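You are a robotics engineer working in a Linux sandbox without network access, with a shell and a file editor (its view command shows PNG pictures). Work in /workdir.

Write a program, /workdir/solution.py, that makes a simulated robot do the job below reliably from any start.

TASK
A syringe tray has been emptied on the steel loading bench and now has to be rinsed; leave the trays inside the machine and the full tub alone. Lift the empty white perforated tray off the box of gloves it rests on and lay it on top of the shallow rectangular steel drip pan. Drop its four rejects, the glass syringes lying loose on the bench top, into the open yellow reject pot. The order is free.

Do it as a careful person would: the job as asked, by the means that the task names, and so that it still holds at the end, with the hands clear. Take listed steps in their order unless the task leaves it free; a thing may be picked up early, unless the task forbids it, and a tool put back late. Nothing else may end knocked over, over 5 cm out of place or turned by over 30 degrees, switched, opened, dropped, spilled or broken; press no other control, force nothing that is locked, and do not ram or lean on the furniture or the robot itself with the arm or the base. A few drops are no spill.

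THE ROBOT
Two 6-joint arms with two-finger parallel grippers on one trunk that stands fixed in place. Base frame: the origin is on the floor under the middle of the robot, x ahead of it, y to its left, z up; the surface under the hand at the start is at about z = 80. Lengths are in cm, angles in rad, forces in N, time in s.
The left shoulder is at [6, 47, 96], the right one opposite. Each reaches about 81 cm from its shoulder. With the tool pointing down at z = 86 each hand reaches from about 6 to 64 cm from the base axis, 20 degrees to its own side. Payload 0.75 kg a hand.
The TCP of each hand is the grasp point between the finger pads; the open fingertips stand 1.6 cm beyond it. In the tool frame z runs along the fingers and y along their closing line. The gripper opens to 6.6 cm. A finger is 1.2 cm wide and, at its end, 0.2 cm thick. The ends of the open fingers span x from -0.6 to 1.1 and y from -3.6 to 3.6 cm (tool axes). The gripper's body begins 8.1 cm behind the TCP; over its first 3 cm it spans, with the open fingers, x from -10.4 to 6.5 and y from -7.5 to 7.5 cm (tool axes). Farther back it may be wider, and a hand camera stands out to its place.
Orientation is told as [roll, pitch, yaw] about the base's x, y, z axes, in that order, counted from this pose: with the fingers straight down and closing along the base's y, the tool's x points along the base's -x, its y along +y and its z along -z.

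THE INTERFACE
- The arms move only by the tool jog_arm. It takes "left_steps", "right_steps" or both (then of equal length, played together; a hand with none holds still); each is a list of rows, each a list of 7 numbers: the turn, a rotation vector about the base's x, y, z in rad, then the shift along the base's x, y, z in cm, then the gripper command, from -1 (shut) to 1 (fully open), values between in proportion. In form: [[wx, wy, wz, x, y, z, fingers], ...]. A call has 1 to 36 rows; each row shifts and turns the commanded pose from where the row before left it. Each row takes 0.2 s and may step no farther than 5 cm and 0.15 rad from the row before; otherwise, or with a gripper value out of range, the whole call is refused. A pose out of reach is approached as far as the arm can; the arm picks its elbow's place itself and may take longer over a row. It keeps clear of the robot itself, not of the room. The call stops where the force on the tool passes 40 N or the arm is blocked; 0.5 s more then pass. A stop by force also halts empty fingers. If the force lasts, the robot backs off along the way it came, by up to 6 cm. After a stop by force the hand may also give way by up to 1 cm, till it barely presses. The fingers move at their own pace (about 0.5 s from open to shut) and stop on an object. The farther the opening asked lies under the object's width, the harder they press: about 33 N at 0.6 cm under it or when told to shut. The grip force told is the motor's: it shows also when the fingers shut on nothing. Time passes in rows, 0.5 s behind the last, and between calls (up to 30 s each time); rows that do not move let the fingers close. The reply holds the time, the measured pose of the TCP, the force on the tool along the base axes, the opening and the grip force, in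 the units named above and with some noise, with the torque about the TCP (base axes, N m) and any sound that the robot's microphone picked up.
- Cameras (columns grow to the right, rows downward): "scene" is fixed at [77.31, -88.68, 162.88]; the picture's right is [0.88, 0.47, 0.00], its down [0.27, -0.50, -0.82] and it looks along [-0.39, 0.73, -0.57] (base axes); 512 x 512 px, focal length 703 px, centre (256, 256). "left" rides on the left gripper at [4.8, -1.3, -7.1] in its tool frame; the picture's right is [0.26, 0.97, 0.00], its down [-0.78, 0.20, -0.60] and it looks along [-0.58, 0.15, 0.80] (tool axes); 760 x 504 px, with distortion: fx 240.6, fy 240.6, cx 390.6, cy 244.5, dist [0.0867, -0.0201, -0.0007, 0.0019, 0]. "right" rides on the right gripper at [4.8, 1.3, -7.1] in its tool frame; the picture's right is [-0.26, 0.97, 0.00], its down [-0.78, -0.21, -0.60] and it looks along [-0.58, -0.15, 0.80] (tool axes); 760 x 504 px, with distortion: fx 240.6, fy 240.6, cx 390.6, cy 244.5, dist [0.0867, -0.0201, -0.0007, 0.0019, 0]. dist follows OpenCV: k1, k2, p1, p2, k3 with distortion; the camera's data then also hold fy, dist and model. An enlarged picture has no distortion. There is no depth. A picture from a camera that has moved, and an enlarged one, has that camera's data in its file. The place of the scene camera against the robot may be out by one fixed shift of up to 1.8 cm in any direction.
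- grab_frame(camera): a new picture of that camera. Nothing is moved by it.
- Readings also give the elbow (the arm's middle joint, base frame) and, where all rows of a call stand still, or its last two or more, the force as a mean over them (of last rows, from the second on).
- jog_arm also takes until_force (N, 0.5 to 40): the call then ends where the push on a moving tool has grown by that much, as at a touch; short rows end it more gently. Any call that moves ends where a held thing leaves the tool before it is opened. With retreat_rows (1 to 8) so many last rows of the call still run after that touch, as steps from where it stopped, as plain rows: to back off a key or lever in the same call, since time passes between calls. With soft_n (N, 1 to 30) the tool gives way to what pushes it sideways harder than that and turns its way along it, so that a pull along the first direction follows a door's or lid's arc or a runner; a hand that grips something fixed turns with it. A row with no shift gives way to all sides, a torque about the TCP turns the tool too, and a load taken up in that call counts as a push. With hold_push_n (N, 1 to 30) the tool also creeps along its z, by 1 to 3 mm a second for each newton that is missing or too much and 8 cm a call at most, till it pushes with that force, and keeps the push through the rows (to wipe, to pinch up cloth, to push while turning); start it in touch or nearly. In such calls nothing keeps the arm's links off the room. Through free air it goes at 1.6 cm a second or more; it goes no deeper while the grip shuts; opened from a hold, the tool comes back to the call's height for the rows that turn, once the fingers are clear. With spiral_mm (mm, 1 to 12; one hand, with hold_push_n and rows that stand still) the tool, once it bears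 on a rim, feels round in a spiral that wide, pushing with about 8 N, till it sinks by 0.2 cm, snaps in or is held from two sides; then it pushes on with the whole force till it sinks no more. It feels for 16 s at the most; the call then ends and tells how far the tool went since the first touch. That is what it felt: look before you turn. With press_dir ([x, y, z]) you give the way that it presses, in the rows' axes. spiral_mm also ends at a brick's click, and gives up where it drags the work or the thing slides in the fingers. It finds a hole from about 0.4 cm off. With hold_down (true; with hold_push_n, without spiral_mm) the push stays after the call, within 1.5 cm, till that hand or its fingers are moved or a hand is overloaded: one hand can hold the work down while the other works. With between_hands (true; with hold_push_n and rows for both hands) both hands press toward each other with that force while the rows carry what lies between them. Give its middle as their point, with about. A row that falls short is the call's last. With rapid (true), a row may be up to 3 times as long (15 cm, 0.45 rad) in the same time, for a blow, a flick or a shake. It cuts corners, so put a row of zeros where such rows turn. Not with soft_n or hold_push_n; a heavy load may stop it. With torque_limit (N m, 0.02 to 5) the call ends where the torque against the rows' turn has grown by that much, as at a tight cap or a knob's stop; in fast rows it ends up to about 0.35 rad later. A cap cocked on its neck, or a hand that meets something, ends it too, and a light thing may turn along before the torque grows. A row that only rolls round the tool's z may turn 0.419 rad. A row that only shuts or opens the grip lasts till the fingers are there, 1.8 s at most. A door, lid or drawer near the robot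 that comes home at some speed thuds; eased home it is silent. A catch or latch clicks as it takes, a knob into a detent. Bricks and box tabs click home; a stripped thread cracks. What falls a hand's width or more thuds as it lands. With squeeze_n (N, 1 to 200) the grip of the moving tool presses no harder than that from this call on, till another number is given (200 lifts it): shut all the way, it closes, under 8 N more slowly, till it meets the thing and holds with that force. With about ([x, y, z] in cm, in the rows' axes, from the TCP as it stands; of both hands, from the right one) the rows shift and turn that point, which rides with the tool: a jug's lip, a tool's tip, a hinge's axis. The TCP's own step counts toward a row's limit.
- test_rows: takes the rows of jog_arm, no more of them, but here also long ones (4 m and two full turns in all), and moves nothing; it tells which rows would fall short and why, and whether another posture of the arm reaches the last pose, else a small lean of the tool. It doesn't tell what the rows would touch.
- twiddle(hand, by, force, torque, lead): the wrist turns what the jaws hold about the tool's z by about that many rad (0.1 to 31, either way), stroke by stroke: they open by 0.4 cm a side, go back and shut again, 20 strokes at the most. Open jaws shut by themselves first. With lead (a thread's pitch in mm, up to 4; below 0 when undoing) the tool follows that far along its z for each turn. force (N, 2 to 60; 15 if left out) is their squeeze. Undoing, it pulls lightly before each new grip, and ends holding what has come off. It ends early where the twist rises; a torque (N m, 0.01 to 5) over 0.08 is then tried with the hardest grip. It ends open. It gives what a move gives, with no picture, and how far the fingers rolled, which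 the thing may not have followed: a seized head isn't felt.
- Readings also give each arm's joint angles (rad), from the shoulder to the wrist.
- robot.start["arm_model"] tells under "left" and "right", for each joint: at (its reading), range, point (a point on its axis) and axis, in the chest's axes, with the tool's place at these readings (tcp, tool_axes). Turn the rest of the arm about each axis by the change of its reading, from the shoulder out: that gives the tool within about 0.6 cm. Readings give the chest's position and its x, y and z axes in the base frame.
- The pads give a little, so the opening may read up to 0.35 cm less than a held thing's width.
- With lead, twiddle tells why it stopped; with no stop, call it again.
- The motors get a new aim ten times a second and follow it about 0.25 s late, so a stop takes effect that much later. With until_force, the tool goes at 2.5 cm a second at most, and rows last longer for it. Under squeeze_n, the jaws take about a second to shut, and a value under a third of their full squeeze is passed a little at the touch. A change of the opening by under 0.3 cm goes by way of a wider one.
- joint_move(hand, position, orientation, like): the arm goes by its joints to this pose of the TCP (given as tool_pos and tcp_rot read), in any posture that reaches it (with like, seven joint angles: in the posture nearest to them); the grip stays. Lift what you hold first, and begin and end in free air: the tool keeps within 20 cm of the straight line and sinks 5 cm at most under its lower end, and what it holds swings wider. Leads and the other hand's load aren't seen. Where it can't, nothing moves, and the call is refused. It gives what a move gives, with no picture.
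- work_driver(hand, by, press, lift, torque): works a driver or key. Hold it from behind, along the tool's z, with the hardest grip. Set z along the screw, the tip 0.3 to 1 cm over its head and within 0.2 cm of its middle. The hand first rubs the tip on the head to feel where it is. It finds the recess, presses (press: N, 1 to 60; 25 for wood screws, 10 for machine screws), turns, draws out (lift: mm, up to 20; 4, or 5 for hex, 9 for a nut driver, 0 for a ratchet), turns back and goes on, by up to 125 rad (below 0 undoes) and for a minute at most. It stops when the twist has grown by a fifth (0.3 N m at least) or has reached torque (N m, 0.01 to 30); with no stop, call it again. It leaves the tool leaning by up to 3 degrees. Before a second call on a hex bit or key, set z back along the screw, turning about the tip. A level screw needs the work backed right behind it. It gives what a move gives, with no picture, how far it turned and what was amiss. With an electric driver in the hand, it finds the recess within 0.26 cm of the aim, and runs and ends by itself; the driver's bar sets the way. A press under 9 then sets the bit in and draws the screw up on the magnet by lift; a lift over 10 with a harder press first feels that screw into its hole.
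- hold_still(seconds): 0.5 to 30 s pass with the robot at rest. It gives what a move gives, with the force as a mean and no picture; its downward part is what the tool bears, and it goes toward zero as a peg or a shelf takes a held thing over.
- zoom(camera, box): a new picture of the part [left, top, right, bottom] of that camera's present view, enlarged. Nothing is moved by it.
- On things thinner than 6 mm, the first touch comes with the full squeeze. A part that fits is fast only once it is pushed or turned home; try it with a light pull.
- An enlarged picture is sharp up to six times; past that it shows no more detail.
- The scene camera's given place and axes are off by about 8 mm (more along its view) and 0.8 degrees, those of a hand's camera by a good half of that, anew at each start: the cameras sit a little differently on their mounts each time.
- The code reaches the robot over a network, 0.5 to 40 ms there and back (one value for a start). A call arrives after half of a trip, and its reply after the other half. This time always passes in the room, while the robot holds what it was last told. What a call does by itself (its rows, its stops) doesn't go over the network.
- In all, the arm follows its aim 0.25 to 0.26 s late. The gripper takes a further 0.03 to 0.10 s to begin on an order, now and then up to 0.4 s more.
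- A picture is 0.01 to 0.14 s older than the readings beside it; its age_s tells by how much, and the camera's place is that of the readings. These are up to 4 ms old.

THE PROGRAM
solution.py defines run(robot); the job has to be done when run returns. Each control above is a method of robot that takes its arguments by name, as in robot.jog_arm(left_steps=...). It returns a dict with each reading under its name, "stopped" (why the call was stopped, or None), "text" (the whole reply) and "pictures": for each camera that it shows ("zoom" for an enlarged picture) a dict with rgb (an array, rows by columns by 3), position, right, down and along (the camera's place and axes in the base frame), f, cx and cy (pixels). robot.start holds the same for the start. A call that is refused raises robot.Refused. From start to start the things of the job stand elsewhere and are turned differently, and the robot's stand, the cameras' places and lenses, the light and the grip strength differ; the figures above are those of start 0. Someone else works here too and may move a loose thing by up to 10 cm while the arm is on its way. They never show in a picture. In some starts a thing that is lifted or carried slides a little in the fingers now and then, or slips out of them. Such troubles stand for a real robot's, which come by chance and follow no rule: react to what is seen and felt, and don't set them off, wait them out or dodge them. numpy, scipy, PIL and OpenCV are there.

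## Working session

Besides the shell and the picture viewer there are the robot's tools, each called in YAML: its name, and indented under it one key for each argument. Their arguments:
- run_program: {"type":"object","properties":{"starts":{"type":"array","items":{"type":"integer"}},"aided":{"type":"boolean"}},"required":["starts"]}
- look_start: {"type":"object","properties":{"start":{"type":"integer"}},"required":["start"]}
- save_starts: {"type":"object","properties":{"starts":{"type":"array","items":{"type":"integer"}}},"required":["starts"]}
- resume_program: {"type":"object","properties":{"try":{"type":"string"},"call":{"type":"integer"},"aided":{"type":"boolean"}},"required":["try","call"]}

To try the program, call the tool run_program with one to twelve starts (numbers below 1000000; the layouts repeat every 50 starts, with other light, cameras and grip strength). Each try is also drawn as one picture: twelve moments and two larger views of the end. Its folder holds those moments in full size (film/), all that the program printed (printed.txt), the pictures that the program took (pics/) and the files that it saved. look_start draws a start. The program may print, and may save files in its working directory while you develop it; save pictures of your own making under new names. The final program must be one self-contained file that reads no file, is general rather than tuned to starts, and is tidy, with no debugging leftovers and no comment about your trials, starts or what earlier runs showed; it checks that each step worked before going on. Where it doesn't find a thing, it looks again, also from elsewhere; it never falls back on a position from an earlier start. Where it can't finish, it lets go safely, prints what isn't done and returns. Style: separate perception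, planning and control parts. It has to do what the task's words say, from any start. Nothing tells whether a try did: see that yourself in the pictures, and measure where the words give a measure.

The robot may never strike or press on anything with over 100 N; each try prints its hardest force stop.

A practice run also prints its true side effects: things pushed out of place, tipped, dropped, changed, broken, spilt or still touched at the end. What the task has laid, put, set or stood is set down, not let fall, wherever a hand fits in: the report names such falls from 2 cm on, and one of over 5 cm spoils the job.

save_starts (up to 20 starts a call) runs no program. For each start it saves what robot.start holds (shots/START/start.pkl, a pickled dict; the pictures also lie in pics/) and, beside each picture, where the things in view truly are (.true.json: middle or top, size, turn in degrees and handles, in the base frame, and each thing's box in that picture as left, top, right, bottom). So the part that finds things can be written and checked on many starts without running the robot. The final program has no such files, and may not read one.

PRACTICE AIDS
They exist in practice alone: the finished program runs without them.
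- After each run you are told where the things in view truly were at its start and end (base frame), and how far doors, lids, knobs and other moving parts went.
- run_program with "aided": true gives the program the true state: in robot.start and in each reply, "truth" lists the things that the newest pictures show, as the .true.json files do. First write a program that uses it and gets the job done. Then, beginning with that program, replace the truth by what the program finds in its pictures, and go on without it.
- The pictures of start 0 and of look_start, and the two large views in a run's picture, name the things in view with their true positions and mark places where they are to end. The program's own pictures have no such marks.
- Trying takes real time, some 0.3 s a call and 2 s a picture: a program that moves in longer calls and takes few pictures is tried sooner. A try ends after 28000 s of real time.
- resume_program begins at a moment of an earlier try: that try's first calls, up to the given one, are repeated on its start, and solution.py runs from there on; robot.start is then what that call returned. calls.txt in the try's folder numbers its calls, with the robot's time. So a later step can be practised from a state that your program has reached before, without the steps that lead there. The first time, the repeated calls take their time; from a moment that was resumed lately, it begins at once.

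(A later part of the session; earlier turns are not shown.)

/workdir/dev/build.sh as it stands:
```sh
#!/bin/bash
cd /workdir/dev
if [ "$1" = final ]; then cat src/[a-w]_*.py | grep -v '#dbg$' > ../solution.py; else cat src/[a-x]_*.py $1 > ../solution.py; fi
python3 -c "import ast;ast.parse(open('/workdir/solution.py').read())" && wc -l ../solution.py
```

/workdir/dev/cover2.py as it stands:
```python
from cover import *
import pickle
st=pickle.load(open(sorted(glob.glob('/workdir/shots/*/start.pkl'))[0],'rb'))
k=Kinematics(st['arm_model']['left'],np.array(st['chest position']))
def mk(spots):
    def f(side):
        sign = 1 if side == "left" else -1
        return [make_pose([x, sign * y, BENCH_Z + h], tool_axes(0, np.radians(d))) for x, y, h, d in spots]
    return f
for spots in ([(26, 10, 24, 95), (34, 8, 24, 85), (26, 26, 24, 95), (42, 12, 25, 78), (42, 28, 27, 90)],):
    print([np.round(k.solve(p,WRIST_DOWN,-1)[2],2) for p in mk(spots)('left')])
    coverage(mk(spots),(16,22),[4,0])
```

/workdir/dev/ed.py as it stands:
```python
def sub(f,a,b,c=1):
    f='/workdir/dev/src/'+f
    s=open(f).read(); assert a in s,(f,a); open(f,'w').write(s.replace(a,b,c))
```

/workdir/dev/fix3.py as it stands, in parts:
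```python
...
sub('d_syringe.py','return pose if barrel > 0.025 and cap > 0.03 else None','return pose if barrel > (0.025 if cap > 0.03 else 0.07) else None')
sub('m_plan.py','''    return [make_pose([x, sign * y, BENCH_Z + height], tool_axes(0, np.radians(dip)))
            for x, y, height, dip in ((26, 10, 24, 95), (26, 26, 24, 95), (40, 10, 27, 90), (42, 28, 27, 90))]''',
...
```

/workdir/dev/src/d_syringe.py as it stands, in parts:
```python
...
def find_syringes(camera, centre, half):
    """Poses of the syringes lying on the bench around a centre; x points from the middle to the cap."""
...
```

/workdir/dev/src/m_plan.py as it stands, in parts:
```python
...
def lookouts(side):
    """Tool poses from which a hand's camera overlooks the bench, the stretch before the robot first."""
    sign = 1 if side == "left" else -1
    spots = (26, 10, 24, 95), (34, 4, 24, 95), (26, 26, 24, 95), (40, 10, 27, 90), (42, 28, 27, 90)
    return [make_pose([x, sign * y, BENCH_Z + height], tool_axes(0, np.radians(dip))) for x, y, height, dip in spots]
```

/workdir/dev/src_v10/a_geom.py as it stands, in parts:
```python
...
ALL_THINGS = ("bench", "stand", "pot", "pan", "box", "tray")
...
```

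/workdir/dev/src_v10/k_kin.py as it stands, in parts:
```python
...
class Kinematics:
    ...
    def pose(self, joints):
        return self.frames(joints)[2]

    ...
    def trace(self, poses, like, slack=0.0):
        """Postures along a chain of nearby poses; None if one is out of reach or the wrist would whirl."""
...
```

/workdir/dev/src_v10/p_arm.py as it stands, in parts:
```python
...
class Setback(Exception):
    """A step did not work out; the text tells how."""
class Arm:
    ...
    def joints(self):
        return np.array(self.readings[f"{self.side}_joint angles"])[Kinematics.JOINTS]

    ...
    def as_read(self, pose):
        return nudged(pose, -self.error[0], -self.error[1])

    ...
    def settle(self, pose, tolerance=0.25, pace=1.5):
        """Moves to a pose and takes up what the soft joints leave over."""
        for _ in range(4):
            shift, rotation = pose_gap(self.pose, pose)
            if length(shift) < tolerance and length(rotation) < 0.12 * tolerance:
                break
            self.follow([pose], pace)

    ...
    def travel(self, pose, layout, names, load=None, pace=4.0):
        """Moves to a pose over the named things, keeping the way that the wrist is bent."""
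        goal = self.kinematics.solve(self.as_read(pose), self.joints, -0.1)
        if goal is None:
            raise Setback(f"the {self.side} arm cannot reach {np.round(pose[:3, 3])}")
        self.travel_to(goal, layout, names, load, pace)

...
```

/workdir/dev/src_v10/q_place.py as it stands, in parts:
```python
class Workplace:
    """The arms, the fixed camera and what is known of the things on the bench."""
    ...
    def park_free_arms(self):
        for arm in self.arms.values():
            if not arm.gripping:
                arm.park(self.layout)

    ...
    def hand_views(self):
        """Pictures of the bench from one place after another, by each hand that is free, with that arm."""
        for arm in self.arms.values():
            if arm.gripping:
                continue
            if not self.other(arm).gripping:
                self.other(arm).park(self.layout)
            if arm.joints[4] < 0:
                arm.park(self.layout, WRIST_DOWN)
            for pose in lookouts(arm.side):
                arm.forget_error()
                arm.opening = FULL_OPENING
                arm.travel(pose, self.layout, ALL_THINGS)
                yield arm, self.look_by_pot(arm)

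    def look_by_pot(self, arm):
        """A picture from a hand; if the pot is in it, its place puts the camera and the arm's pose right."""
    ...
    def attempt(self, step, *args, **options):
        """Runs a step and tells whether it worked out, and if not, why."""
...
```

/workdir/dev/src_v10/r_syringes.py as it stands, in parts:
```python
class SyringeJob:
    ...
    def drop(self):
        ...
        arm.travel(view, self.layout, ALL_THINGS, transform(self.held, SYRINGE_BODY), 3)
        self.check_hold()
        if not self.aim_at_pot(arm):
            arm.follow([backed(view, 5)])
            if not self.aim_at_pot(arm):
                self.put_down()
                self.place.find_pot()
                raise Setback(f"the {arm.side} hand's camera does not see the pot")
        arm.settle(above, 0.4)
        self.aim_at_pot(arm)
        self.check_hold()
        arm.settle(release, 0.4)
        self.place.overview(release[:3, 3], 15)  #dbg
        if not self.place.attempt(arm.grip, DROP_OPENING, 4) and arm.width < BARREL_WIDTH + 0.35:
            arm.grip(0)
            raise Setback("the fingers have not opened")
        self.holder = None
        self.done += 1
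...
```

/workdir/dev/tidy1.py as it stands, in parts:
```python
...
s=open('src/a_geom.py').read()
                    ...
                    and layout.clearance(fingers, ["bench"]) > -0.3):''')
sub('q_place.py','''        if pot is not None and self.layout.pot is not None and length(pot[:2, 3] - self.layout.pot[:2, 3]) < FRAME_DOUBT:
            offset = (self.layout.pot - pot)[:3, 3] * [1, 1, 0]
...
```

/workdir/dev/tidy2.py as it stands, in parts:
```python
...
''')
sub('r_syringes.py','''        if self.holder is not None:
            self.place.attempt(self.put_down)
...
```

```bash
cd /workdir/runs; for f in 019_start39 021_start2017 016_start16; do echo $f; grep -B7 -A2 "passed it" $f/log.txt | grep -v Setback | cut -c1-330 | head -11; done; cd ../dev; sed -i 's/^for spots in .*/for spots in ([(26, 10, 24, 95), (32, 10, 22, 95), (26, 26, 24, 95), (42, 12, 25, 78), (42, 28, 27, 90)],):/' cover2.py; python3 cover2.py | tail -23 | head -13
```

```text
019_start39
   r t=26.1 n=2  p=[ 25.18 -13.09  83.46] w=3.16 gf=0.1 F=[ -4. -10.  -1.] q=[1.06 0.34 1.91 0.   0.9  1.08] 
      trk [ 25.56 -14.62] 178 0.047 0.36
   r t=27.2 n=2  p=[ 25.36 -12.76  83.04] w=3.16 gf=0.0 F=[-1.  0.  5.] q=[1.06 0.35 1.91 0.   0.87 1.08] 
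   r t=28.1 n=2  p=[ 25.36 -12.81  82.43] w=3.16 gf=0.1 F=[1. 3. 7.] q=[1.06 0.37 1.91 0.   0.86 1.08] 
   r t=29.1 n=2  p=[ 25.21 -13.37  82.07] w=3.16 gf=0.1 F=[3. 6. 4.] q=[1.05 0.37 1.92 0.   0.86 1.08] 
   r t=30.1 n=2  p=[ 25.24 -13.37  82.05] w=3.16 gf=0.1 F=[4. 8. 1.] q=[1.05 0.37 1.92 0.   0.86 1.08] 
   r t=32.4 n=9 {'hold_push_n': 3} p=[ 25.39 -13.12  81.75] w=3.16 gf=0.0 F=[ 0.  0. 15.] q=[1.05 0.37 1.93 0.   0.83 1.08] 
   r t=33.2 n=4 {'hold_push_n': 3} p=[ 25.41 -13.21  81.76] w=2.06 gf=0.1 F=[-1. -3.  2.] q=[1.05 0.37 1.93 0.   0.83 1.08] ['stops so far: 1, the hardest at 40 N', 'stopped in row 1 (right hand): the force on the tool passed its limit at 40 N (the readings are from after the stop); the commanded pose is now the measured one']
   r t=36.0 n=11  p=[ 26.71 -10.92  97.07] w=1.53 gf=0.1 F=[ 6.  7. -4.] q=[1.05 0.   1.93 0.   0.83 1.08] ['stops so far: 1, the hardest at 40 N']
   r t=39.6 n=15  p=[ 25.91  -9.95 105.11] w=6.58 gf=0.0 F=[-10. -15.  -9.] q=[1.04 0.22 1.32 0.08 1.61 1.05] ['stops so far: 1, the hardest at 40 N']
021_start2017
      pot (array([28.91,  7.82, 91.7 ]), array([0., 0., 0.]))
      trk [ 23.57 -17.51] -177 0.038 0.58
   r t=22.7 n=4  p=[ 26.68 -18.74  84.64] w=3.2 gf=0.0 F=[3. 2. 5.] q=[0.94 0.2  2.08 0.   0.83 0.89] 
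   r t=23.6 n=2  p=[ 26.45 -18.98  83.51] w=3.2 gf=0.1 F=[-2. -5.  4.] q=[ 0.94  0.23  2.08 -0.    0.83  0.9 ] 
      trk [ 23.51 -17.44] -177 0.045 0.6
   r t=24.8 n=2  p=[ 26.45 -18.68  82.42] w=3.2 gf=0.1 F=[-1. -2.  6.] q=[0.94 0.26 2.08 0.01 0.8  0.89] 
   r t=27.1 n=9 {'hold_push_n': 3} p=[ 26.55 -18.46  81.64] w=3.22 gf=1.6 F=[ 3.  3. 16.] q=[0.94 0.28 2.09 0.01 0.77 0.89] 
   r t=28.0 n=4 {'hold_push_n': 3} p=[ 26.52 -18.91  81.62] w=2.26 gf=0.0 F=[-4. -4.  0.] q=[0.94 0.28 2.09 0.   0.78 0.89] ['stops so far: 1, the hardest at 40 N', 'stopped in row 1 (right hand): the force on the tool passed its limit at 40 N (the readings are from after the stop); the commanded pose is now the measured one']
   r t=30.9 n=12  p=[ 28.29 -16.67  96.98] w=1.58 gf=0.0 F=[ 2.  1. -8.] q=[ 0.94 -0.13  2.09  0.01  0.78  0.88] ['stops so far: 1, the hardest at 40 N']
   r t=34.7 n=16  p=[ 26.2   -9.75 104.83] w=6.56 gf=0.0 F=[ -8. -14.  -9.] q=[1.04 0.23 1.31 0.07 1.61 1.05] ['stops so far: 1, the hardest at 40 N']
016_start16
      syr [ 25.87 -18.01] 182 0.039 0.57
   r t=23.7 n=5  p=[ 26.8  -18.13  84.56] w=3.2 gf=0.1 F=[1. 1. 6.] q=[ 0.95  0.21  2.06 -0.01  0.83  0.92] 
   r t=24.6 n=2  p=[ 26.38 -18.14  83.57] w=3.2 gf=0.1 F=[ 0. -3.  4.] q=[0.95 0.24 2.06 0.   0.83 0.91] 
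      syr [ 25.57 -17.86] 182 0.044 0.61
      syr [ 25.48 -12.95] 183 0.028 0.68
   r t=26.3 n=2  p=[ 26.1  -17.85  82.33] w=3.2 gf=0.0 F=[-1. -3.  5.] q=[0.97 0.28 2.06 0.   0.81 0.92] 
   r t=28.6 n=9 {'hold_push_n': 3} p=[ 26.21 -17.68  81.5 ] w=3.22 gf=0.9 F=[ 1. -2. 13.] q=[0.97 0.3  2.06 0.   0.78 0.92] 
   r t=29.4 n=4 {'hold_push_n': 3} p=[ 26.21 -17.89  81.5 ] w=2.24 gf=0.2 F=[2. 2. 3.] q=[ 0.96  0.3   2.07 -0.    0.78  0.93] ['stops so far: 1, the hardest at 40 N', 'stopped in row 1 (right hand): the force on the tool passed its limit at 40 N (the readings are from after the stop); the commanded pose is now the measured one'
   r t=32.4 n=12  p=[ 27.73 -15.37  97.1 ] w=1.53 gf=0.0 F=[ 2.  5. -7.] q=[ 0.97 -0.12  2.07  0.    0.78  0.92] ['stops so far: 1, the hardest at 40 N']
   r t=36.1 n=16  p=[ 26.31 -10.15 104.96] w=6.58 gf=0.0 F=[ -9. -16.  -9.] q=[1.04 0.23 1.31 0.06 1.62 1.04] ['stops so far: 1, the hardest at 40 N']
[np.float64(1.33), np.float64(1.21), np.float64(1.85), np.float64(1.04), np.float64(1.33)]
   -38 -34 -30 -26 -22 -18 -14 -10 -6  -2  2   6   10  14  18  22  26  30  34  38  
24 1 1 1 1 1 1 2 2 2 2 2 2 2 2 1 1 1 2 2 2 2 2 1 1 1 2 2 2 2 2 2 2 2 1 1 1 1 1 1
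26 1 1 1 1 1 1 3 3 3 3 3 3 3 3 3 2 2 2 2 2 2 2 2 2 3 3 3 3 3 3 3 3 3 1 1 1 1 1 1
28 1 1 1 1 1 1 3 3 3 3 3 3 3 3 3 2 3 3 2 2 2 3 3 2 3 3 3 3 3 3 3 3 3 1 1 1 1 1 1
30 . 1 1 1 1 1 2 2 2 3 3 3 3 3 3 2 3 3 4 4 4 3 3 2 3 3 3 3 3 3 3 3 3 1 1 1 1 1 1
32 . . 1 1 1 1 2 2 2 2 3 3 3 3 3 2 4 4 3 3 3 4 4 2 3 3 2 2 2 3 2 2 2 1 1 1 1 1 .
34 . 1 1 1 1 1 1 1 2 2 3 3 3 3 3 2 3 3 3 3 3 4 4 2 2 2 2 2 2 2 2 2 2 1 1 1 1 . .
36 1 1 2 1 1 1 1 1 1 2 3 3 2 2 2 2 3 3 3 3 3 3 3 2 2 2 2 2 2 1 2 2 2 2 1 1 2 1 1
38 1 1 2 2 2 2 2 1 2 2 3 2 2 2 2 2 3 2 2 2 3 3 3 2 2 2 2 2 3 2 1 1 2 2 2 2 2 1 1
40 1 2 2 2 2 3 3 3 3 3 3 3 2 2 2 2 2 2 2 1 1 3 3 2 2 2 2 2 3 3 2 3 3 3 2 2 2 1 1
42 1 1 1 2 2 2 2 2 2 3 3 3 2 2 1 1 1 1 1 1 1 1 1 2 2 2 2 3 3 3 2 2 2 2 2 2 1 1 1
44 1 1 1 1 2 2 2 2 2 2 3 3 3 3 3 2 1 1 1 . 1 . 1 2 3 3 3 3 3 2 2 2 2 2 2 1 1 1 1
```

```bash
cd /workdir/dev; sed -i 's/^for spots in .*/for spots in ([(26, 10, 24, 95), (32, 10, 22, 95), (26, 26, 24, 95), (40, 12, 24, 86), (42, 28, 27, 90)],):/' cover2.py; python3 cover2.py | tail -23 | head -19
```

```text
[np.float64(1.33), np.float64(1.21), np.float64(1.85), np.float64(1.03), np.float64(1.33)]
   -38 -34 -30 -26 -22 -18 -14 -10 -6  -2  2   6   10  14  18  22  26  30  34  38  
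24 1 1 1 1 1 1 2 2 2 2 2 2 2 2 1 1 1 2 2 2 2 2 1 1 1 2 2 2 2 2 2 2 2 1 1 1 1 1 1
26 1 1 1 1 1 1 3 3 3 3 3 3 3 3 3 2 2 2 2 2 2 2 2 2 3 3 3 3 3 3 3 3 3 1 1 1 1 1 1
28 1 1 1 1 1 1 3 3 3 3 3 3 3 3 3 2 3 3 2 2 2 3 3 2 3 3 3 3 3 3 3 3 3 1 1 1 1 1 1
30 . 1 1 1 1 1 2 2 2 3 3 3 3 3 3 2 3 3 4 4 4 3 3 2 3 3 3 3 3 3 3 3 3 1 1 1 1 1 1
32 . . 1 1 1 2 2 2 2 2 3 3 3 3 3 2 4 4 3 3 3 4 4 2 3 3 2 2 2 3 2 2 2 2 1 1 1 1 .
34 . 1 1 1 1 2 1 1 2 3 3 3 3 3 3 2 3 3 3 3 3 4 4 2 2 2 2 2 2 2 2 2 2 2 1 1 1 . .
36 1 1 2 1 2 2 2 2 2 3 4 3 2 2 2 2 3 3 3 3 3 3 3 2 2 2 2 2 3 2 3 3 3 3 2 1 2 1 1
38 1 1 2 2 2 3 3 2 3 3 4 3 3 3 3 3 3 2 2 2 3 3 3 3 3 3 3 3 4 3 2 2 3 3 2 2 2 1 1
40 1 2 2 2 2 3 3 3 3 4 4 4 3 3 3 3 3 3 2 2 3 4 4 3 3 3 3 3 3 3 3 3 3 3 2 2 2 1 1
42 1 1 1 2 2 2 2 2 2 3 3 3 3 3 2 2 2 3 3 3 3 2 2 3 3 3 3 3 3 3 2 2 2 2 2 2 1 1 1
44 1 1 1 1 2 2 2 2 2 2 3 3 3 3 3 2 3 3 3 2 3 2 3 2 3 3 3 3 3 2 2 2 2 2 2 1 1 1 1
46 1 1 1 1 1 2 2 2 2 3 3 3 3 3 2 2 2 3 2 2 2 3 2 2 2 3 3 3 3 2 2 2 2 2 1 1 1 1 1
48 1 1 1 1 1 1 1 2 2 2 2 2 2 2 2 2 2 2 2 2 2 2 2 2 2 2 2 2 2 2 2 2 2 2 1 1 1 1 1
50 1 1 1 1 1 1 1 1 2 2 2 2 2 2 2 1 2 2 2 2 2 2 2 1 2 2 2 2 2 2 2 2 1 1 1 1 1 1 1
52 1 1 1 1 1 1 1 1 2 2 2 2 2 2 1 1 1 1 1 1 1 2 1 1 1 2 1 1 2 2 2 1 1 1 1 1 1 1 1
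54 1 1 1 1 1 1 1 1 2 2 2 2 2 2 1 1 1 1 1 1 1 1 1 1 1 1 1 1 1 1 1 1 1 1 1 1 1 1 1
56 1 1 1 1 1 1 1 1 1 1 1 1 . . 1 1 . . . . . . . . . . . . 1 1 1 1 1 1 1 1 1 1 1
```

```bash
cd /workdir/dev && cat > fix4.py <<'EOF'
from ed import sub
sub('m_plan.py','(34, 4, 24, 95), (26, 26, 24, 95), (40, 10, 27, 90)','(32, 10, 22, 95), (26, 26, 24, 95), (40, 12, 24, 86)')
sub('q_place.py','''                arm.travel(pose, self.layout, ALL_THINGS)
                yield arm, self.look_by_pot(arm)
''','''                if self.attempt(arm.travel, pose, self.layout, ALL_THINGS):
                    yield arm, self.look_by_pot(arm)
''')
sub('r_syringes.py','''        arm.settle(above, 0.4)
''','''        if arm.kinematics.trace([arm.as_read(above), arm.as_read(release)], arm.joints, -0.03) is None:
            raise Setback(f"the pot is farther from the {arm.side} arm than it seemed")
        arm.settle(above, 0.4)
''')
EOF
PYTHONPATH=. python3 fix4.py && cat > e9.py <<'EOF'


_run = run
def run(robot):
    place = Workplace(robot)
    for step in (place.survey_tray, place.find_pot, place.find_pan):
        place.attempt(step)
    for arm, camera in place.hand_views():
        _print(arm.side, arm.pose[:3, 3].round(), arm.joints[2], [s[:2, 3].round(1).tolist() for s in find_syringes(camera, arm.pose[:2, 3] + [4, 0], (16, 22))])
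    place.park_free_arms()
EOF
./build.sh e9.py
```

```text
1734 ../solution.py
```

run_program:
  starts: [3035]
  aided: false

```text
start 3035: the program ran to its end; ended at 61 s after 37 calls; force stops 0; side effects: none; picture: runs/027_start3035/film.png
truly, at the start (base frame, cm): empty syringe tray middle [57.0, 28.0, 87.5], turned -90.0 degrees; steel drip pan middle [51.8, -11.0, 81.4], turned 46.0 degrees; sound sample syringe middle [30.9, 2.0, 80.5], turned -90.0 degrees; reject pot middle [35.0, 23.1, 85.9], turned -71.0 degrees; sound sample syringe middle [30.9, -3.0, 80.5], turned -90.0 degrees; sound sample syringe middle [30.9, -8.0, 80.5], turned -90.0 degrees; cracked sample syringe middle [30.9, -13.0, 80.5], turned -90.0 degrees; tip cap middle [27.5, -8.0, 80.4], turned -90.0 degrees; tip cap middle [27.5, -3.0, 80.4], turned -90.0 degrees; tip cap middle [27.5, -13.0, 80.4], turned -90.0 degrees; tip cap middle [27.5, 2.0, 80.4], turned -90.0 degrees; magnifying glass middle [56.5, 74.5, 80.9], turned -85.0 degrees; sponge middle [56.0, 55.0, 81.6]; left bench drawer middle [42.8, 74.0, 67.3], slid to 0.0 (shut 0.0, open 34.0)
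truly, at the end (base frame, cm): empty syringe tray middle [57.0, 28.0, 87.5], turned -90.0 degrees; steel drip pan middle [51.8, -11.0, 81.4], turned 46.0 degrees; sound sample syringe middle [30.9, 2.0, 80.5], turned -90.0 degrees; reject pot middle [35.0, 23.1, 85.9], turned -71.0 degrees; sound sample syringe middle [30.9, -3.0, 80.5], turned -90.0 degrees; sponge middle [56.0, 55.0, 81.6]; magnifying glass middle [56.5, 74.5, 80.9], turned -85.0 degrees; box of nitrile gloves middle [57.0, 28.0, 83.3], turned 0.0 degrees; batch card middle [68.0, 77.0, 80.0], turned -86.0 degrees; tare button middle [74.4, 44.2, 81.9], slid to -0.0 (shut 0.0, open 0.2)
truly, parts that move: left bench drawer slides from 0 (shut) to 340 (open) mm: 0 at the start, 0 to 0 on the way, 0 at the end; right bench drawer slides from 0 (shut) to 340 (open) mm: 0 at the start, 0 to 0 on the way, 0 at the end; tare button slides from 0 (shut) to 2 (open) mm: -0 at the start, -0 to -0 on the way, -0 at the end
right [ 24. -10. 103.] 1.328 [[28.4, -9.7], [28.5, -4.8], [28.6, 0.2], [28.3, -14.7]]
right [ 30. -11. 103.] 1.23 [[28.5, 0.0], [28.3, -9.9], [28.1, -14.9], [28.4, -4.9]]
right [ 26. -25. 104.] 1.827 [[30.5, -9.3], [30.4, -14.1], [30.6, -4.4]]
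right [ 40. -12. 104.] 1.068 []
right [ 42. -28. 106.] 1.311 []
left [ 23.   8. 104.] 1.318 [[27.8, -10.6], [28.1, -0.7], [27.9, -5.6]]
left [ 29.   8. 102.] 1.208 [[28.5, -9.9], [28.9, -0.2], [28.6, -5.0]]
left [ 23.  23. 104.] 1.826 []
left [ 37.  10. 104.] 1.075 []
left [ 40.  24. 106.] 1.307 []
```

```bash
cd /workdir/dev && ./build.sh final && python3 unused.py && awk 'length>120 {print FNR": "length": "$0}' ../solution.py; rm -rf src_v11; cp -r src src_v11; cp ../solution.py final_v11.py
```

```text
1684 ../solution.py
never loaded: ['_']
undefined: set()
no docstring: ['__init__', '__init__', '__init__', '__init__', '__init__', '__init__', '__init__']
```

run_program:
  starts: [3035,38,3009,3010,3011,3012,3013,3014,3015,3016,3017,3018]
  aided: false

```text
start 3035: the program ran to its end; ended at 404 s after 212 calls; force stops 0; side effects: none; picture: runs/028_start3035/film.png
truly, at the start (base frame, cm): empty syringe tray middle [57.0, 28.0, 87.5], turned -90.0 degrees; steel drip pan middle [51.8, -11.0, 81.4], turned 46.0 degrees; sound sample syringe middle [30.9, 2.0, 80.5], turned -90.0 degrees; reject pot middle [35.0, 23.1, 85.9], turned -71.0 degrees; sound sample syringe middle [30.9, -3.0, 80.5], turned -90.0 degrees; sound sample syringe middle [30.9, -8.0, 80.5], turned -90.0 degrees; cracked sample syringe middle [30.9, -13.0, 80.5], turned -90.0 degrees; tip cap middle [27.5, -8.0, 80.4], turned -90.0 degrees; tip cap middle [27.5, -3.0, 80.4], turned -90.0 degrees; tip cap middle [27.5, -13.0, 80.4], turned -90.0 degrees; tip cap middle [27.5, 2.0, 80.4], turned -90.0 degrees; magnifying glass middle [56.5, 74.5, 80.9], turned -85.0 degrees; sponge middle [56.0, 55.0, 81.6]; left bench drawer middle [42.8, 74.0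, 67.3], slid to 0.0 (shut 0.0, open 34.0)
truly, at the end (base frame, cm): empty syringe tray middle [52.2, -10.9, 83.7], turned -71.0 degrees; steel drip pan middle [51.8, -11.0, 81.4], turned 46.0 degrees; reject pot middle [35.0, 23.1, 85.9], turned -71.0 degrees; sponge middle [56.0, 55.0, 81.6]
truly, parts that move: left bench drawer slides from 0 (shut) to 340 (open) mm: 0 at the start, 0 to 0 on the way, 0 at the end; right bench drawer slides from 0 (shut) to 340 (open) mm: 0 at the start, 0 to 0 on the way, 0 at the end; tare button slides from 0 (shut) to 2 (open) mm: -0 at the start, -0 to -0 on the way, -0 at the end
Setback: the pot is farther from the right arm than it seemed
Setback: the pot is out of the right arm's reach
Done.

start 38: the program ran to its end; ended at 430 s after 225 calls; force stops 0; side effects: none; picture: runs/028_start38/film.png
truly, at the start (base frame, cm): empty syringe tray middle [52.0, 28.0, 87.5], turned -90.0 degrees; steel drip pan middle [48.3, -10.2, 81.4], turned 128.0 degrees; sound sample syringe middle [25.9, 2.0, 80.5], turned -90.0 degrees; reject pot middle [31.1, 22.7, 85.9], turned -169.0 degrees; sound sample syringe middle [25.9, -3.0, 80.5], turned -90.0 degrees; sound sample syringe middle [25.9, -8.0, 80.5], turned -90.0 degrees; cracked sample syringe middle [25.9, -13.0, 80.5], turned -90.0 degrees; tip cap middle [22.5, -8.0, 80.4], turned -90.0 degrees; tip cap middle [22.5, -13.0, 80.4], turned -90.0 degrees; tip cap middle [22.5, -3.0, 80.4], turned -90.0 degrees; tip cap middle [22.5, 2.0, 80.4], turned -90.0 degrees; box of nitrile gloves middle [52.0, 28.0, 83.3], turned 0.0 degrees; right bench drawer middle [37.8, -14.8, 67.3], slid to 0.0 (shut 0.0, open 34.0)
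truly, at the end (base frame, cm): empty syringe tray middle [48.7, -10.0, 83.7], turned -82.0 degrees; steel drip pan middle [48.3, -10.2, 81.4], turned 128.0 degrees; reject pot middle [31.1, 22.6, 85.9], turned -169.0 degrees; sponge middle [51.0, 55.0, 81.6]
truly, parts that move: right bench drawer slides from 0 (shut) to 340 (open) mm: 0 at the start, 0 to 0 on the way, 0 at the end; tare button slides from 0 (shut) to 2 (open) mm: -0 at the start, -0 to -0 on the way, -0 at the end
Setback: the pot is farther from the right arm than it seemed
Setback: the pot is out of the right arm's reach
Done.

start 3009: the program ran to its end; ended at 240 s after 148 calls; force stops 0; side effects: none; picture: runs/028_start3009/film.png
truly, at the start (base frame, cm): empty syringe tray middle [52.0, 23.0, 87.5], turned -90.0 degrees; steel drip pan middle [50.0, -11.9, 81.4], turned -28.0 degrees; sound sample syringe middle [25.9, -3.0, 80.5], turned -90.0 degrees; reject pot middle [28.8, 20.9, 85.9], turned 123.0 degrees; sound sample syringe middle [25.9, -8.0, 80.5], turned -90.0 degrees; sound sample syringe middle [25.9, -13.0, 80.5], turned -90.0 degrees; cracked sample syringe middle [25.9, -18.0, 80.5], turned -90.0 degrees; tip cap middle [22.5, -8.0, 80.4], turned -90.0 degrees; tip cap middle [22.5, -13.0, 80.4], turned -90.0 degrees; tip cap middle [22.5, -3.0, 80.4], turned -90.0 degrees; tip cap middle [22.5, -18.0, 80.4], turned -90.0 degrees; box of nitrile gloves middle [52.0, 23.0, 83.3], turned 0.0 degrees
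truly, at the end (base frame, cm): empty syringe tray middle [50.2, -11.6, 83.7], turned -82.0 degrees; steel drip pan middle [50.0, -11.9, 81.4], turned -28.0 degrees; sound sample syringe middle [30.1, 21.5, 81.5], turned 61.0 degrees; reject pot middle [28.8, 20.9, 85.9], turned 123.0 degrees; sound sample syringe middle [30.8, 19.9, 81.7], turned 148.0 degrees; sound sample syringe middle [26.8, 20.2, 81.4], turned -90.0 degrees; cracked sample syringe middle [28.7, 20.8, 80.9], turned 146.0 degrees; sponge middle [51.0, 50.0, 81.6]; magnifying glass middle [51.5, 69.5, 80.9], turned -85.0 degrees; batch card middle [63.0, 72.0, 80.0], turned -86.0 degrees; left bench drawer middle [37.8, 69.0, 67.3], slid to 0.0 (shut 0.0, open 34.0); tare button middle [69.4, 39.2, 81.9], slid to -0.0 (shut 0.0, open 0.2); box of nitrile gloves middle [52.0, 23.0, 83.3], turned 0.0 degrees; ink pad middle [78.5, 69.0, 80.8], turned -90.0 degrees
truly, parts that move: left bench drawer slides from 0 (shut) to 340 (open) mm: 0 at the start, 0 to 0 on the way, 0 at the end; tare button slides from 0 (shut) to 2 (open) mm: -0 at the start, -0 to -0 on the way, -0 at the end; right bench drawer slides from 0 (shut) to 340 (open) mm: 0 at the start, 0 to 0 on the way, 0 at the end
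Done.

start 3010: the program ran to its end; ended at 344 s after 184 calls; force stops 0; side effects: none; picture: runs/028_start3010/film.png
truly, at the start (base frame, cm): empty syringe tray middle [52.0, 28.0, 87.5], turned -90.0 degrees; steel drip pan middle [46.7, -7.9, 81.4], turned 178.0 degrees; sound sample syringe middle [25.9, 2.0, 80.5], turned -90.0 degrees; reject pot middle [32.8, 20.2, 85.9], turned 21.0 degrees; sound sample syringe middle [25.9, -3.0, 80.5], turned -90.0 degrees; sound sample syringe middle [25.9, -8.0, 80.5], turned -90.0 degrees; cracked sample syringe middle [25.9, -13.0, 80.5], turned -90.0 degrees; tip cap middle [22.5, -8.0, 80.4], turned -90.0 degrees; tip cap middle [22.5, -3.0, 80.4], turned -90.0 degrees; tip cap middle [22.5, -13.0, 80.4], turned -90.0 degrees; tip cap middle [22.5, 2.0, 80.4], turned -90.0 degrees; magnifying glass middle [51.5, 74.5, 80.9], turned -85.0 degrees; sponge middle [51.0, 55.0, 81.6]; batch card middle [63.0, 77.0, 80.0], turned -86.0 degrees; right bench drawer middle [37.8, -14.8, 67.3], slid to 0.0 (shut 0.0, open 34.0)
truly, at the end (base frame, cm): empty syringe tray middle [46.7, -7.7, 83.7], turned -69.0 degrees; steel drip pan middle [46.7, -7.9, 81.4], turned 178.0 degrees; reject pot middle [32.9, 20.1, 85.9], turned 21.0 degrees; sponge middle [51.0, 55.0, 81.6]
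truly, parts that move: right bench drawer slides from 0 (shut) to 340 (open) mm: 0 at the start, 0 to 0 on the way, 0 at the end; tare button slides from 0 (shut) to 2 (open) mm: -0 at the start, -0 to -0 on the way, -0 at the end
Done.

start 3011: the program ran to its end; ended at 383 s after 201 calls; force stops 0; side effects: none; picture: runs/028_start3011/film.png
truly, at the start (base frame, cm): empty syringe tray middle [57.0, 28.0, 87.5], turned -90.0 degrees; steel drip pan middle [47.8, -7.9, 81.4], turned 73.0 degrees; sound sample syringe middle [30.9, 2.0, 80.5], turned -90.0 degrees; reject pot middle [32.3, 23.7, 85.9], turned 80.0 degrees; sound sample syringe middle [30.9, -3.0, 80.5], turned -90.0 degrees; sound sample syringe middle [30.9, -8.0, 80.5], turned -90.0 degrees; cracked sample syringe middle [30.9, -13.0, 80.5], turned -90.0 degrees; tip cap middle [27.5, -8.0, 80.4], turned -90.0 degrees; tip cap middle [27.5, -13.0, 80.4], turned -90.0 degrees; tip cap middle [27.5, -3.0, 80.4], turned -90.0 degrees; tip cap middle [27.5, 2.0, 80.4], turned -90.0 degrees; magnifying glass middle [56.5, 74.5, 80.9], turned -85.0 degrees; sponge middle [56.0, 55.0, 81.6]; left bench drawer middle [42.9, 74.0, 67.3], slid to 0.0 (shut 0.0, open 34.0)
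truly, at the end (base frame, cm): empty syringe tray middle [47.2, -7.9, 83.7], turned -72.0 degrees; steel drip pan middle [47.8, -7.9, 81.4], turned 73.0 degrees; reject pot middle [32.5, 23.5, 85.9], turned 80.0 degrees; sponge middle [56.0, 55.0, 81.6]
truly, parts that move: left bench drawer slides from 0 (shut) to 340 (open) mm: 0 at the start, 0 to 0 on the way, 0 at the end; right bench drawer slides from 0 (shut) to 340 (open) mm: 0 at the start, 0 to 0 on the way, 0 at the end; tare button slides from 0 (shut) to 2 (open) mm: -0 at the start, -0 to -0 on the way, -0 at the end
Done.

start 3012: the program ran to its end; ended at 362 s after 180 calls; force stops 0; side effects: none; picture: runs/028_start3012/film.png
truly, at the start (base frame, cm): empty syringe tray middle [57.0, 28.0, 87.5], turned -90.0 degrees; steel drip pan middle [56.5, -13.7, 81.4], turned 135.0 degrees; sound sample syringe middle [30.9, 2.0, 80.5], turned -90.0 degrees; reject pot middle [32.3, 22.7, 85.9], turned -90.0 degrees; sound sample syringe middle [30.9, -3.0, 80.5], turned -90.0 degrees; sound sample syringe middle [30.9, -8.0, 80.5], turned -90.0 degrees; cracked sample syringe middle [30.9, -13.0, 80.5], turned -90.0 degrees; tip cap middle [27.5, -8.0, 80.4], turned -90.0 degrees; tip cap middle [27.5, -3.0, 80.4], turned -90.0 degrees; tip cap middle [27.5, -13.0, 80.4], turned -90.0 degrees; tip cap middle [27.5, 2.0, 80.4], turned -90.0 degrees; magnifying glass middle [56.5, 74.5, 80.9], turned -85.0 degrees; sponge middle [56.0, 55.0, 81.6]; left bench drawer middle [42.9, 74.0, 67.3], slid to 0.0 (shut 0.0, open 34.0)
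truly, at the end (base frame, cm): empty syringe tray middle [55.5, -13.2, 83.7], turned -70.0 degrees; steel drip pan middle [56.5, -13.7, 81.4], turned 135.0 degrees; reject pot middle [32.4, 22.6, 85.9], turned -90.0 degrees
truly, parts that move: left bench drawer slides from 0 (shut) to 340 (open) mm: 0 at the start, 0 to 0 on the way, 0 at the end; right bench drawer slides from 0 (shut) to 340 (open) mm: 0 at the start, 0 to 0 on the way, 0 at the end; tare button slides from 0 (shut) to 2 (open) mm: -0 at the start, -0 to -0 on the way, -0 at the end
Done.

start 3013: the program ran to its end; ended at 280 s after 169 calls; force stops 0; side effects: none; picture: runs/028_start3013/film.png
truly, at the start (base frame, cm): empty syringe tray middle [52.0, 28.0, 87.5], turned -90.0 degrees; steel drip pan middle [54.2, 5.5, 81.4], turned 151.0 degrees; sound sample syringe middle [25.9, 2.0, 80.5], turned -90.0 degrees; reject pot middle [28.3, 18.8, 85.9], turned 147.0 degrees; sound sample syringe middle [25.9, -3.0, 80.5], turned -90.0 degrees; sound sample syringe middle [25.9, -8.0, 80.5], turned -90.0 degrees; cracked sample syringe middle [25.9, -13.0, 80.5], turned -90.0 degrees; tip cap middle [22.5, -8.0, 80.4], turned -90.0 degrees; tip cap middle [22.5, -13.0, 80.4], turned -90.0 degrees; tip cap middle [22.5, -3.0, 80.4], turned -90.0 degrees; tip cap middle [22.5, 2.0, 80.4], turned -90.0 degrees; box of nitrile gloves middle [52.0, 28.0, 83.3], turned 0.0 degrees
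truly, at the end (base frame, cm): empty syringe tray middle [54.5, 5.6, 83.7], turned -90.0 degrees; steel drip pan middle [54.2, 5.5, 81.4], turned 151.0 degrees; reject pot middle [28.3, 18.8, 85.9], turned 147.0 degrees; sponge middle [51.0, 55.0, 81.6]
truly, parts that move: tare button slides from 0 (shut) to 2 (open) mm: -0 at the start, -0 to -0 on the way, -0 at the end; right bench drawer slides from 0 (shut) to 340 (open) mm: 0 at the start, 0 to 0 on the way, 0 at the end
Done.

start 3014: the program ran to its end; ended at 275 s after 167 calls; force stops 0; side effects: none; picture: runs/028_start3014/film.png
truly, at the start (base frame, cm): empty syringe tray middle [52.0, 23.0, 87.5], turned -90.0 degrees; steel drip pan middle [45.3, -2.5, 81.4], turned -129.0 degrees; sound sample syringe middle [25.9, -3.0, 80.5], turned -90.0 degrees; reject pot middle [30.1, 19.5, 85.9], turned 176.0 degrees; sound sample syringe middle [25.9, -8.0, 80.5], turned -90.0 degrees; sound sample syringe middle [25.9, -13.0, 80.5], turned -90.0 degrees; cracked sample syringe middle [25.9, -18.0, 80.5], turned -90.0 degrees; tip cap middle [22.5, -13.0, 80.4], turned -90.0 degrees; tip cap middle [22.5, -8.0, 80.4], turned -90.0 degrees; tip cap middle [22.5, -18.0, 80.4], turned -90.0 degrees; tip cap middle [22.5, -3.0, 80.4], turned -90.0 degrees; box of nitrile gloves middle [52.0, 23.0, 83.3], turned 0.0 degrees
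truly, at the end (base frame, cm): empty syringe tray middle [45.0, -2.9, 83.7], turned -85.0 degrees; steel drip pan middle [45.3, -2.5, 81.4], turned -129.0 degrees; reject pot middle [30.1, 19.5, 85.9], turned 176.0 degrees; sponge middle [51.0, 50.0, 81.6]; magnifying glass middle [51.5, 69.5, 80.9], turned -85.0 degrees
truly, parts that move: left bench drawer slides from 0 (shut) to 340 (open) mm: 0 at the start, 0 to 0 on the way, 0 at the end; right bench drawer slides from 0 (shut) to 340 (open) mm: 0 at the start, 0 to 0 on the way, 0 at the end; tare button slides from 0 (shut) to 2 (open) mm: -0 at the start, -0 to -0 on the way, -0 at the end
Done.

start 3015: the program ran to its end; ended at 348 s after 200 calls; force stops 0; side effects: none; picture: runs/028_start3015/film.png
truly, at the start (base frame, cm): empty syringe tray middle [52.0, 18.0, 87.5], turned -90.0 degrees; steel drip pan middle [47.2, -1.9, 81.4], turned 69.0 degrees; sound sample syringe middle [25.9, -8.0, 80.5], turned -90.0 degrees; reject pot middle [27.2, 8.6, 85.9], turned 103.0 degrees; sound sample syringe middle [25.9, -13.0, 80.5], turned -90.0 degrees; sound sample syringe middle [25.9, -18.0, 80.5], turned -90.0 degrees; cracked sample syringe middle [25.9, -23.0, 80.5], turned -90.0 degrees; tip cap middle [22.5, -23.0, 80.4], turned -90.0 degrees; tip cap middle [22.5, -18.0, 80.4], turned -90.0 degrees; tip cap middle [22.5, -13.0, 80.4], turned -90.0 degrees; tip cap middle [22.5, -8.0, 80.4], turned -90.0 degrees; box of nitrile gloves middle [52.0, 18.0, 83.3], turned 0.0 degrees
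truly, at the end (base frame, cm): empty syringe tray middle [46.6, -2.7, 83.7], turned -86.0 degrees; steel drip pan middle [47.2, -1.9, 81.4], turned 69.0 degrees; reject pot middle [27.2, 8.7, 85.9], turned 103.0 degrees
truly, parts that move: left bench drawer slides from 0 (shut) to 340 (open) mm: 0 at the start, 0 to 0 on the way, 0 at the end; tare button slides from 0 (shut) to 2 (open) mm: -0 at the start, -0 to -0 on the way, -0 at the end; right bench drawer slides from 0 (shut) to 340 (open) mm: 0 at the start, 0 to 0 on the way, 0 at the end
Setback: the left arm was held up: out of reach
Done.

start 3016: the program ran to its end; ended at 306 s after 187 calls; force stops 0; side effects: none; picture: runs/028_start3016/film.png
truly, at the start (base frame, cm): empty syringe tray middle [52.0, 23.0, 87.5], turned -90.0 degrees; steel drip pan middle [55.3, 2.5, 81.4], turned -32.0 degrees; sound sample syringe middle [25.9, -3.0, 80.5], turned -90.0 degrees; reject pot middle [28.3, 17.3, 85.9], turned -131.0 degrees; sound sample syringe middle [25.9, -8.0, 80.5], turned -90.0 degrees; sound sample syringe middle [25.9, -13.0, 80.5], turned -90.0 degrees; cracked sample syringe middle [25.9, -18.0, 80.5], turned -90.0 degrees; tip cap middle [22.5, -8.0, 80.4], turned -90.0 degrees; tip cap middle [22.5, -13.0, 80.4], turned -90.0 degrees; tip cap middle [22.5, -3.0, 80.4], turned -90.0 degrees; tip cap middle [22.5, -18.0, 80.4], turned -90.0 degrees; magnifying glass middle [51.5, 69.5, 80.9], turned -85.0 degrees; sponge middle [51.0, 50.0, 81.6]; batch card middle [63.0, 72.0, 80.0], turned -86.0 degrees; wiping cloth middle [57.8, 91.8, 80.1]
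truly, at the end (base frame, cm): empty syringe tray middle [55.3, 2.8, 83.7], turned -89.0 degrees; steel drip pan middle [55.3, 2.5, 81.4], turned -32.0 degrees; reject pot middle [28.3, 17.4, 85.9], turned -131.0 degrees; magnifying glass middle [51.5, 69.5, 80.9], turned -85.0 degrees; sponge middle [51.0, 50.0, 81.6]
truly, parts that move: right bench drawer slides from 0 (shut) to 340 (open) mm: 0 at the start, 0 to 0 on the way, 0 at the end; left bench drawer slides from 0 (shut) to 340 (open) mm: 0 at the start, 0 to 0 on the way, 0 at the end; tare button slides from 0 (shut) to 2 (open) mm: -0 at the start, -0 to -0 on the way, -0 at the end
Setback: things have been moved
Done.

start 3017: the program ran to its end; ended at 289 s after 178 calls; force stops 0; side effects: none; picture: runs/028_start3017/film.png
truly, at the start (base frame, cm): empty syringe tray middle [52.0, 23.0, 87.5], turned -90.0 degrees; steel drip pan middle [56.4, -9.7, 81.4], turned 78.0 degrees; sound sample syringe middle [25.9, -3.0, 80.5], turned -90.0 degrees; reject pot middle [31.3, 7.4, 85.9], turned -132.0 degrees; sound sample syringe middle [25.9, -8.0, 80.5], turned -90.0 degrees; sound sample syringe middle [25.9, -13.0, 80.5], turned -90.0 degrees; cracked sample syringe middle [25.9, -18.0, 80.5], turned -90.0 degrees; tip cap middle [22.5, -18.0, 80.4], turned -90.0 degrees; tip cap middle [22.5, -13.0, 80.4], turned -90.0 degrees; tip cap middle [22.5, -3.0, 80.4], turned -90.0 degrees; tip cap middle [22.5, -8.0, 80.4], turned -90.0 degrees; box of nitrile gloves middle [52.0, 23.0, 83.3], turned 0.0 degrees
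truly, at the end (base frame, cm): empty syringe tray middle [55.8, -10.6, 83.7], turned -81.0 degrees; steel drip pan middle [56.4, -9.7, 81.4], turned 78.0 degrees; reject pot middle [31.4, 7.5, 85.9], turned -132.0 degrees; sponge middle [51.0, 50.0, 81.6]
truly, parts that move: right bench drawer slides from 0 (shut) to 340 (open) mm: 0 at the start, 0 to 0 on the way, 0 at the end; tare button slides from 0 (shut) to 2 (open) mm: -0 at the start, -0 to -0 on the way, -0 at the end
Done.

start 3018: the program ran to its end; ended at 272 s after 166 calls; force stops 0; side effects: none; picture: runs/028_start3018/film.png
truly, at the start (base frame, cm): empty syringe tray middle [52.0, 23.0, 87.5], turned -90.0 degrees; steel drip pan middle [52.9, -1.1, 81.4], turned 72.0 degrees; sound sample syringe middle [25.9, -3.0, 80.5], turned -90.0 degrees; reject pot middle [26.0, 9.4, 85.9], turned -5.0 degrees; sound sample syringe middle [25.9, -8.0, 80.5], turned -90.0 degrees; sound sample syringe middle [25.9, -13.0, 80.5], turned -90.0 degrees; cracked sample syringe middle [25.9, -18.0, 80.5], turned -90.0 degrees; tip cap middle [22.5, -18.0, 80.4], turned -90.0 degrees; tip cap middle [22.5, -13.0, 80.4], turned -90.0 degrees; tip cap middle [22.5, -8.0, 80.4], turned -90.0 degrees; magnifying glass middle [51.5, 69.5, 80.9], turned -85.0 degrees; tip cap middle [22.5, -3.0, 80.4], turned -90.0 degrees; sponge middle [51.0, 50.0, 81.6]; batch card middle [63.0, 72.0, 80.0], turned -86.0 degrees; wiping cloth middle [57.8, 91.8, 80.1]
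truly, at the end (base frame, cm): empty syringe tray middle [52.4, -2.0, 83.7], turned -86.0 degrees; steel drip pan middle [52.9, -1.1, 81.4], turned 72.0 degrees; reject pot middle [26.1, 9.5, 85.9], turned -5.0 degrees; sponge middle [51.0, 50.0, 81.6]; magnifying glass middle [51.5, 69.5, 80.9], turned -85.0 degrees
truly, parts that move: tare button slides from 0 (shut) to 2 (open) mm: -0 at the start, -0 to -0 on the way, -0 at the end; right bench drawer slides from 0 (shut) to 340 (open) mm: 0 at the start, 0 to 0 on the way, 0 at the end; left bench drawer slides from 0 (shut) to 340 (open) mm: 0 at the start, 0 to 0 on the way, 0 at the end
Done.
```

```bash
cd /workdir; ls; wc -l solution.py; diff solution.py dev/final_v11.py && echo same; ls runs | tail -15
```

```text
dev
pics
runs
shots
solution.py
start0
1684 solution.py
same
026_start3038
026_start3039
027_start3035
028_start3009
028_start3010
028_start3011
028_start3012
028_start3013
028_start3014
028_start3015
028_start3016
028_start3017
028_start3018
028_start3035
028_start38
```

```bash
cd /workdir; for s in 3015 3016; do echo == $s; cat runs/028_start$s/printed.txt; done
```

```text
== 3015
Setback: the left arm was held up: out of reach
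Done.
== 3016
Setback: things have been moved
Done.
```

```bash
cd /workdir; cat runs/028_start3015/calls.txt | cut -c1-170 | head -120; grep -n "held up" solution.py; grep -n "things have been moved" solution.py
```

```text
1 0.1 s grab_frame
2 0.7 s zoom
3 1.2 s grab_frame
4 1.3 s grab_frame
5 7.4 s jog_arm
6 13.0 s jog_arm
7 13.0 s grab_frame
8 19.8 s jog_arm
9 19.8 s grab_frame
10 19.8 s grab_frame
11 22.6 s jog_arm
12 22.7 s grab_frame
13 22.7 s grab_frame
14 25.7 s jog_arm
15 25.8 s grab_frame
16 25.8 s grab_frame
17 37.6 s jog_arm
18 37.6 s grab_frame
19 37.7 s grab_frame
20 39.5 s jog_arm
21 40.4 s jog_arm
22 40.4 s grab_frame
23 41.5 s jog_arm
24 43.9 s jog_arm
25 45.4 s jog_arm
26 47.7 s jog_arm
27 49.3 s jog_arm
28 52.1 s jog_arm
29 56.0 s jog_arm
30 56.0 s grab_frame
31 56.2 s grab_frame
32 58.0 s jog_arm
33 58.0 s grab_frame
34 58.2 s grab_frame
35 59.6 s jog_arm
36 60.5 s jog_arm
37 62.7 s jog_arm
38 64.5 s jog_arm
39 69.7 s jog_arm
40 69.7 s grab_frame
41 69.8 s grab_frame
42 78.6 s jog_arm
43 78.7 s grab_frame
44 78.8 s grab_frame
45 80.3 s jog_arm
46 81.5 s jog_arm
47 82.4 s jog_arm
48 82.5 s grab_frame
49 83.6 s jog_arm
50 84.5 s jog_arm
51 86.9 s jog_arm
52 89.0 s jog_arm
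53 91.5 s jog_arm
54 93.3 s jog_arm
55 96.0 s jog_arm
56 100.2 s jog_arm
57 100.2 s grab_frame
58 100.4 s grab_frame
59 102.2 s jog_arm
60 102.3 s grab_frame
61 102.4 s grab_frame
62 103.8 s jog_arm
63 104.8 s jog_arm
64 107.2 s jog_arm
65 108.9 s jog_arm
66 114.1 s jog_arm
67 114.1 s grab_frame
68 114.2 s grab_frame
69 121.6 s jog_arm
70 121.6 s grab_frame
71 121.7 s grab_frame
72 123.5 s jog_arm
73 123.6 s grab_frame
74 124.7 s jog_arm
75 127.0 s jog_arm
76 129.7 s jog_arm
77 132.4 s jog_arm
78 134.0 s jog_arm
79 136.6 s jog_arm
80 141.0 s jog_arm
81 141.1 s grab_frame
82 141.3 s grab_frame
83 143.1 s jog_arm
84 143.1 s grab_frame
85 143.3 s grab_frame
86 144.7 s jog_arm
87 145.7 s jog_arm
88 148.0 s jog_arm
89 149.8 s jog_arm
90 155.0 s jog_arm
91 155.1 s grab_frame
92 155.1 s grab_frame
93 161.7 s jog_arm
94 161.8 s grab_frame
95 161.9 s grab_frame
96 163.5 s jog_arm
97 163.6 s grab_frame
98 164.8 s jog_arm
99 167.1 s jog_arm
100 169.3 s jog_arm
101 171.6 s jog_arm
102 173.2 s jog_arm
103 175.8 s jog_arm
104 180.4 s jog_arm
105 180.5 s grab_frame
106 180.6 s grab_frame
107 182.4 s jog_arm
108 183.4 s jog_arm
109 183.4 s grab_frame
110 183.8 s grab_frame
111 185.2 s jog_arm
112 186.1 s jog_arm
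113 188.5 s jog_arm
114 190.3 s jog_arm
115 195.5 s jog_arm
116 195.5 s grab_frame
117 195.6 s grab_frame
118 202.9 s jog_arm
119 202.9 s grab_frame
120 203.6 s zoom
1065:                raise Setback(f"the {self.side} arm was held up: {reply['stopped'] or 'out of reach'}")
1505:                raise Setback("things have been moved")
1624:            raise Setback("things have been moved")
```

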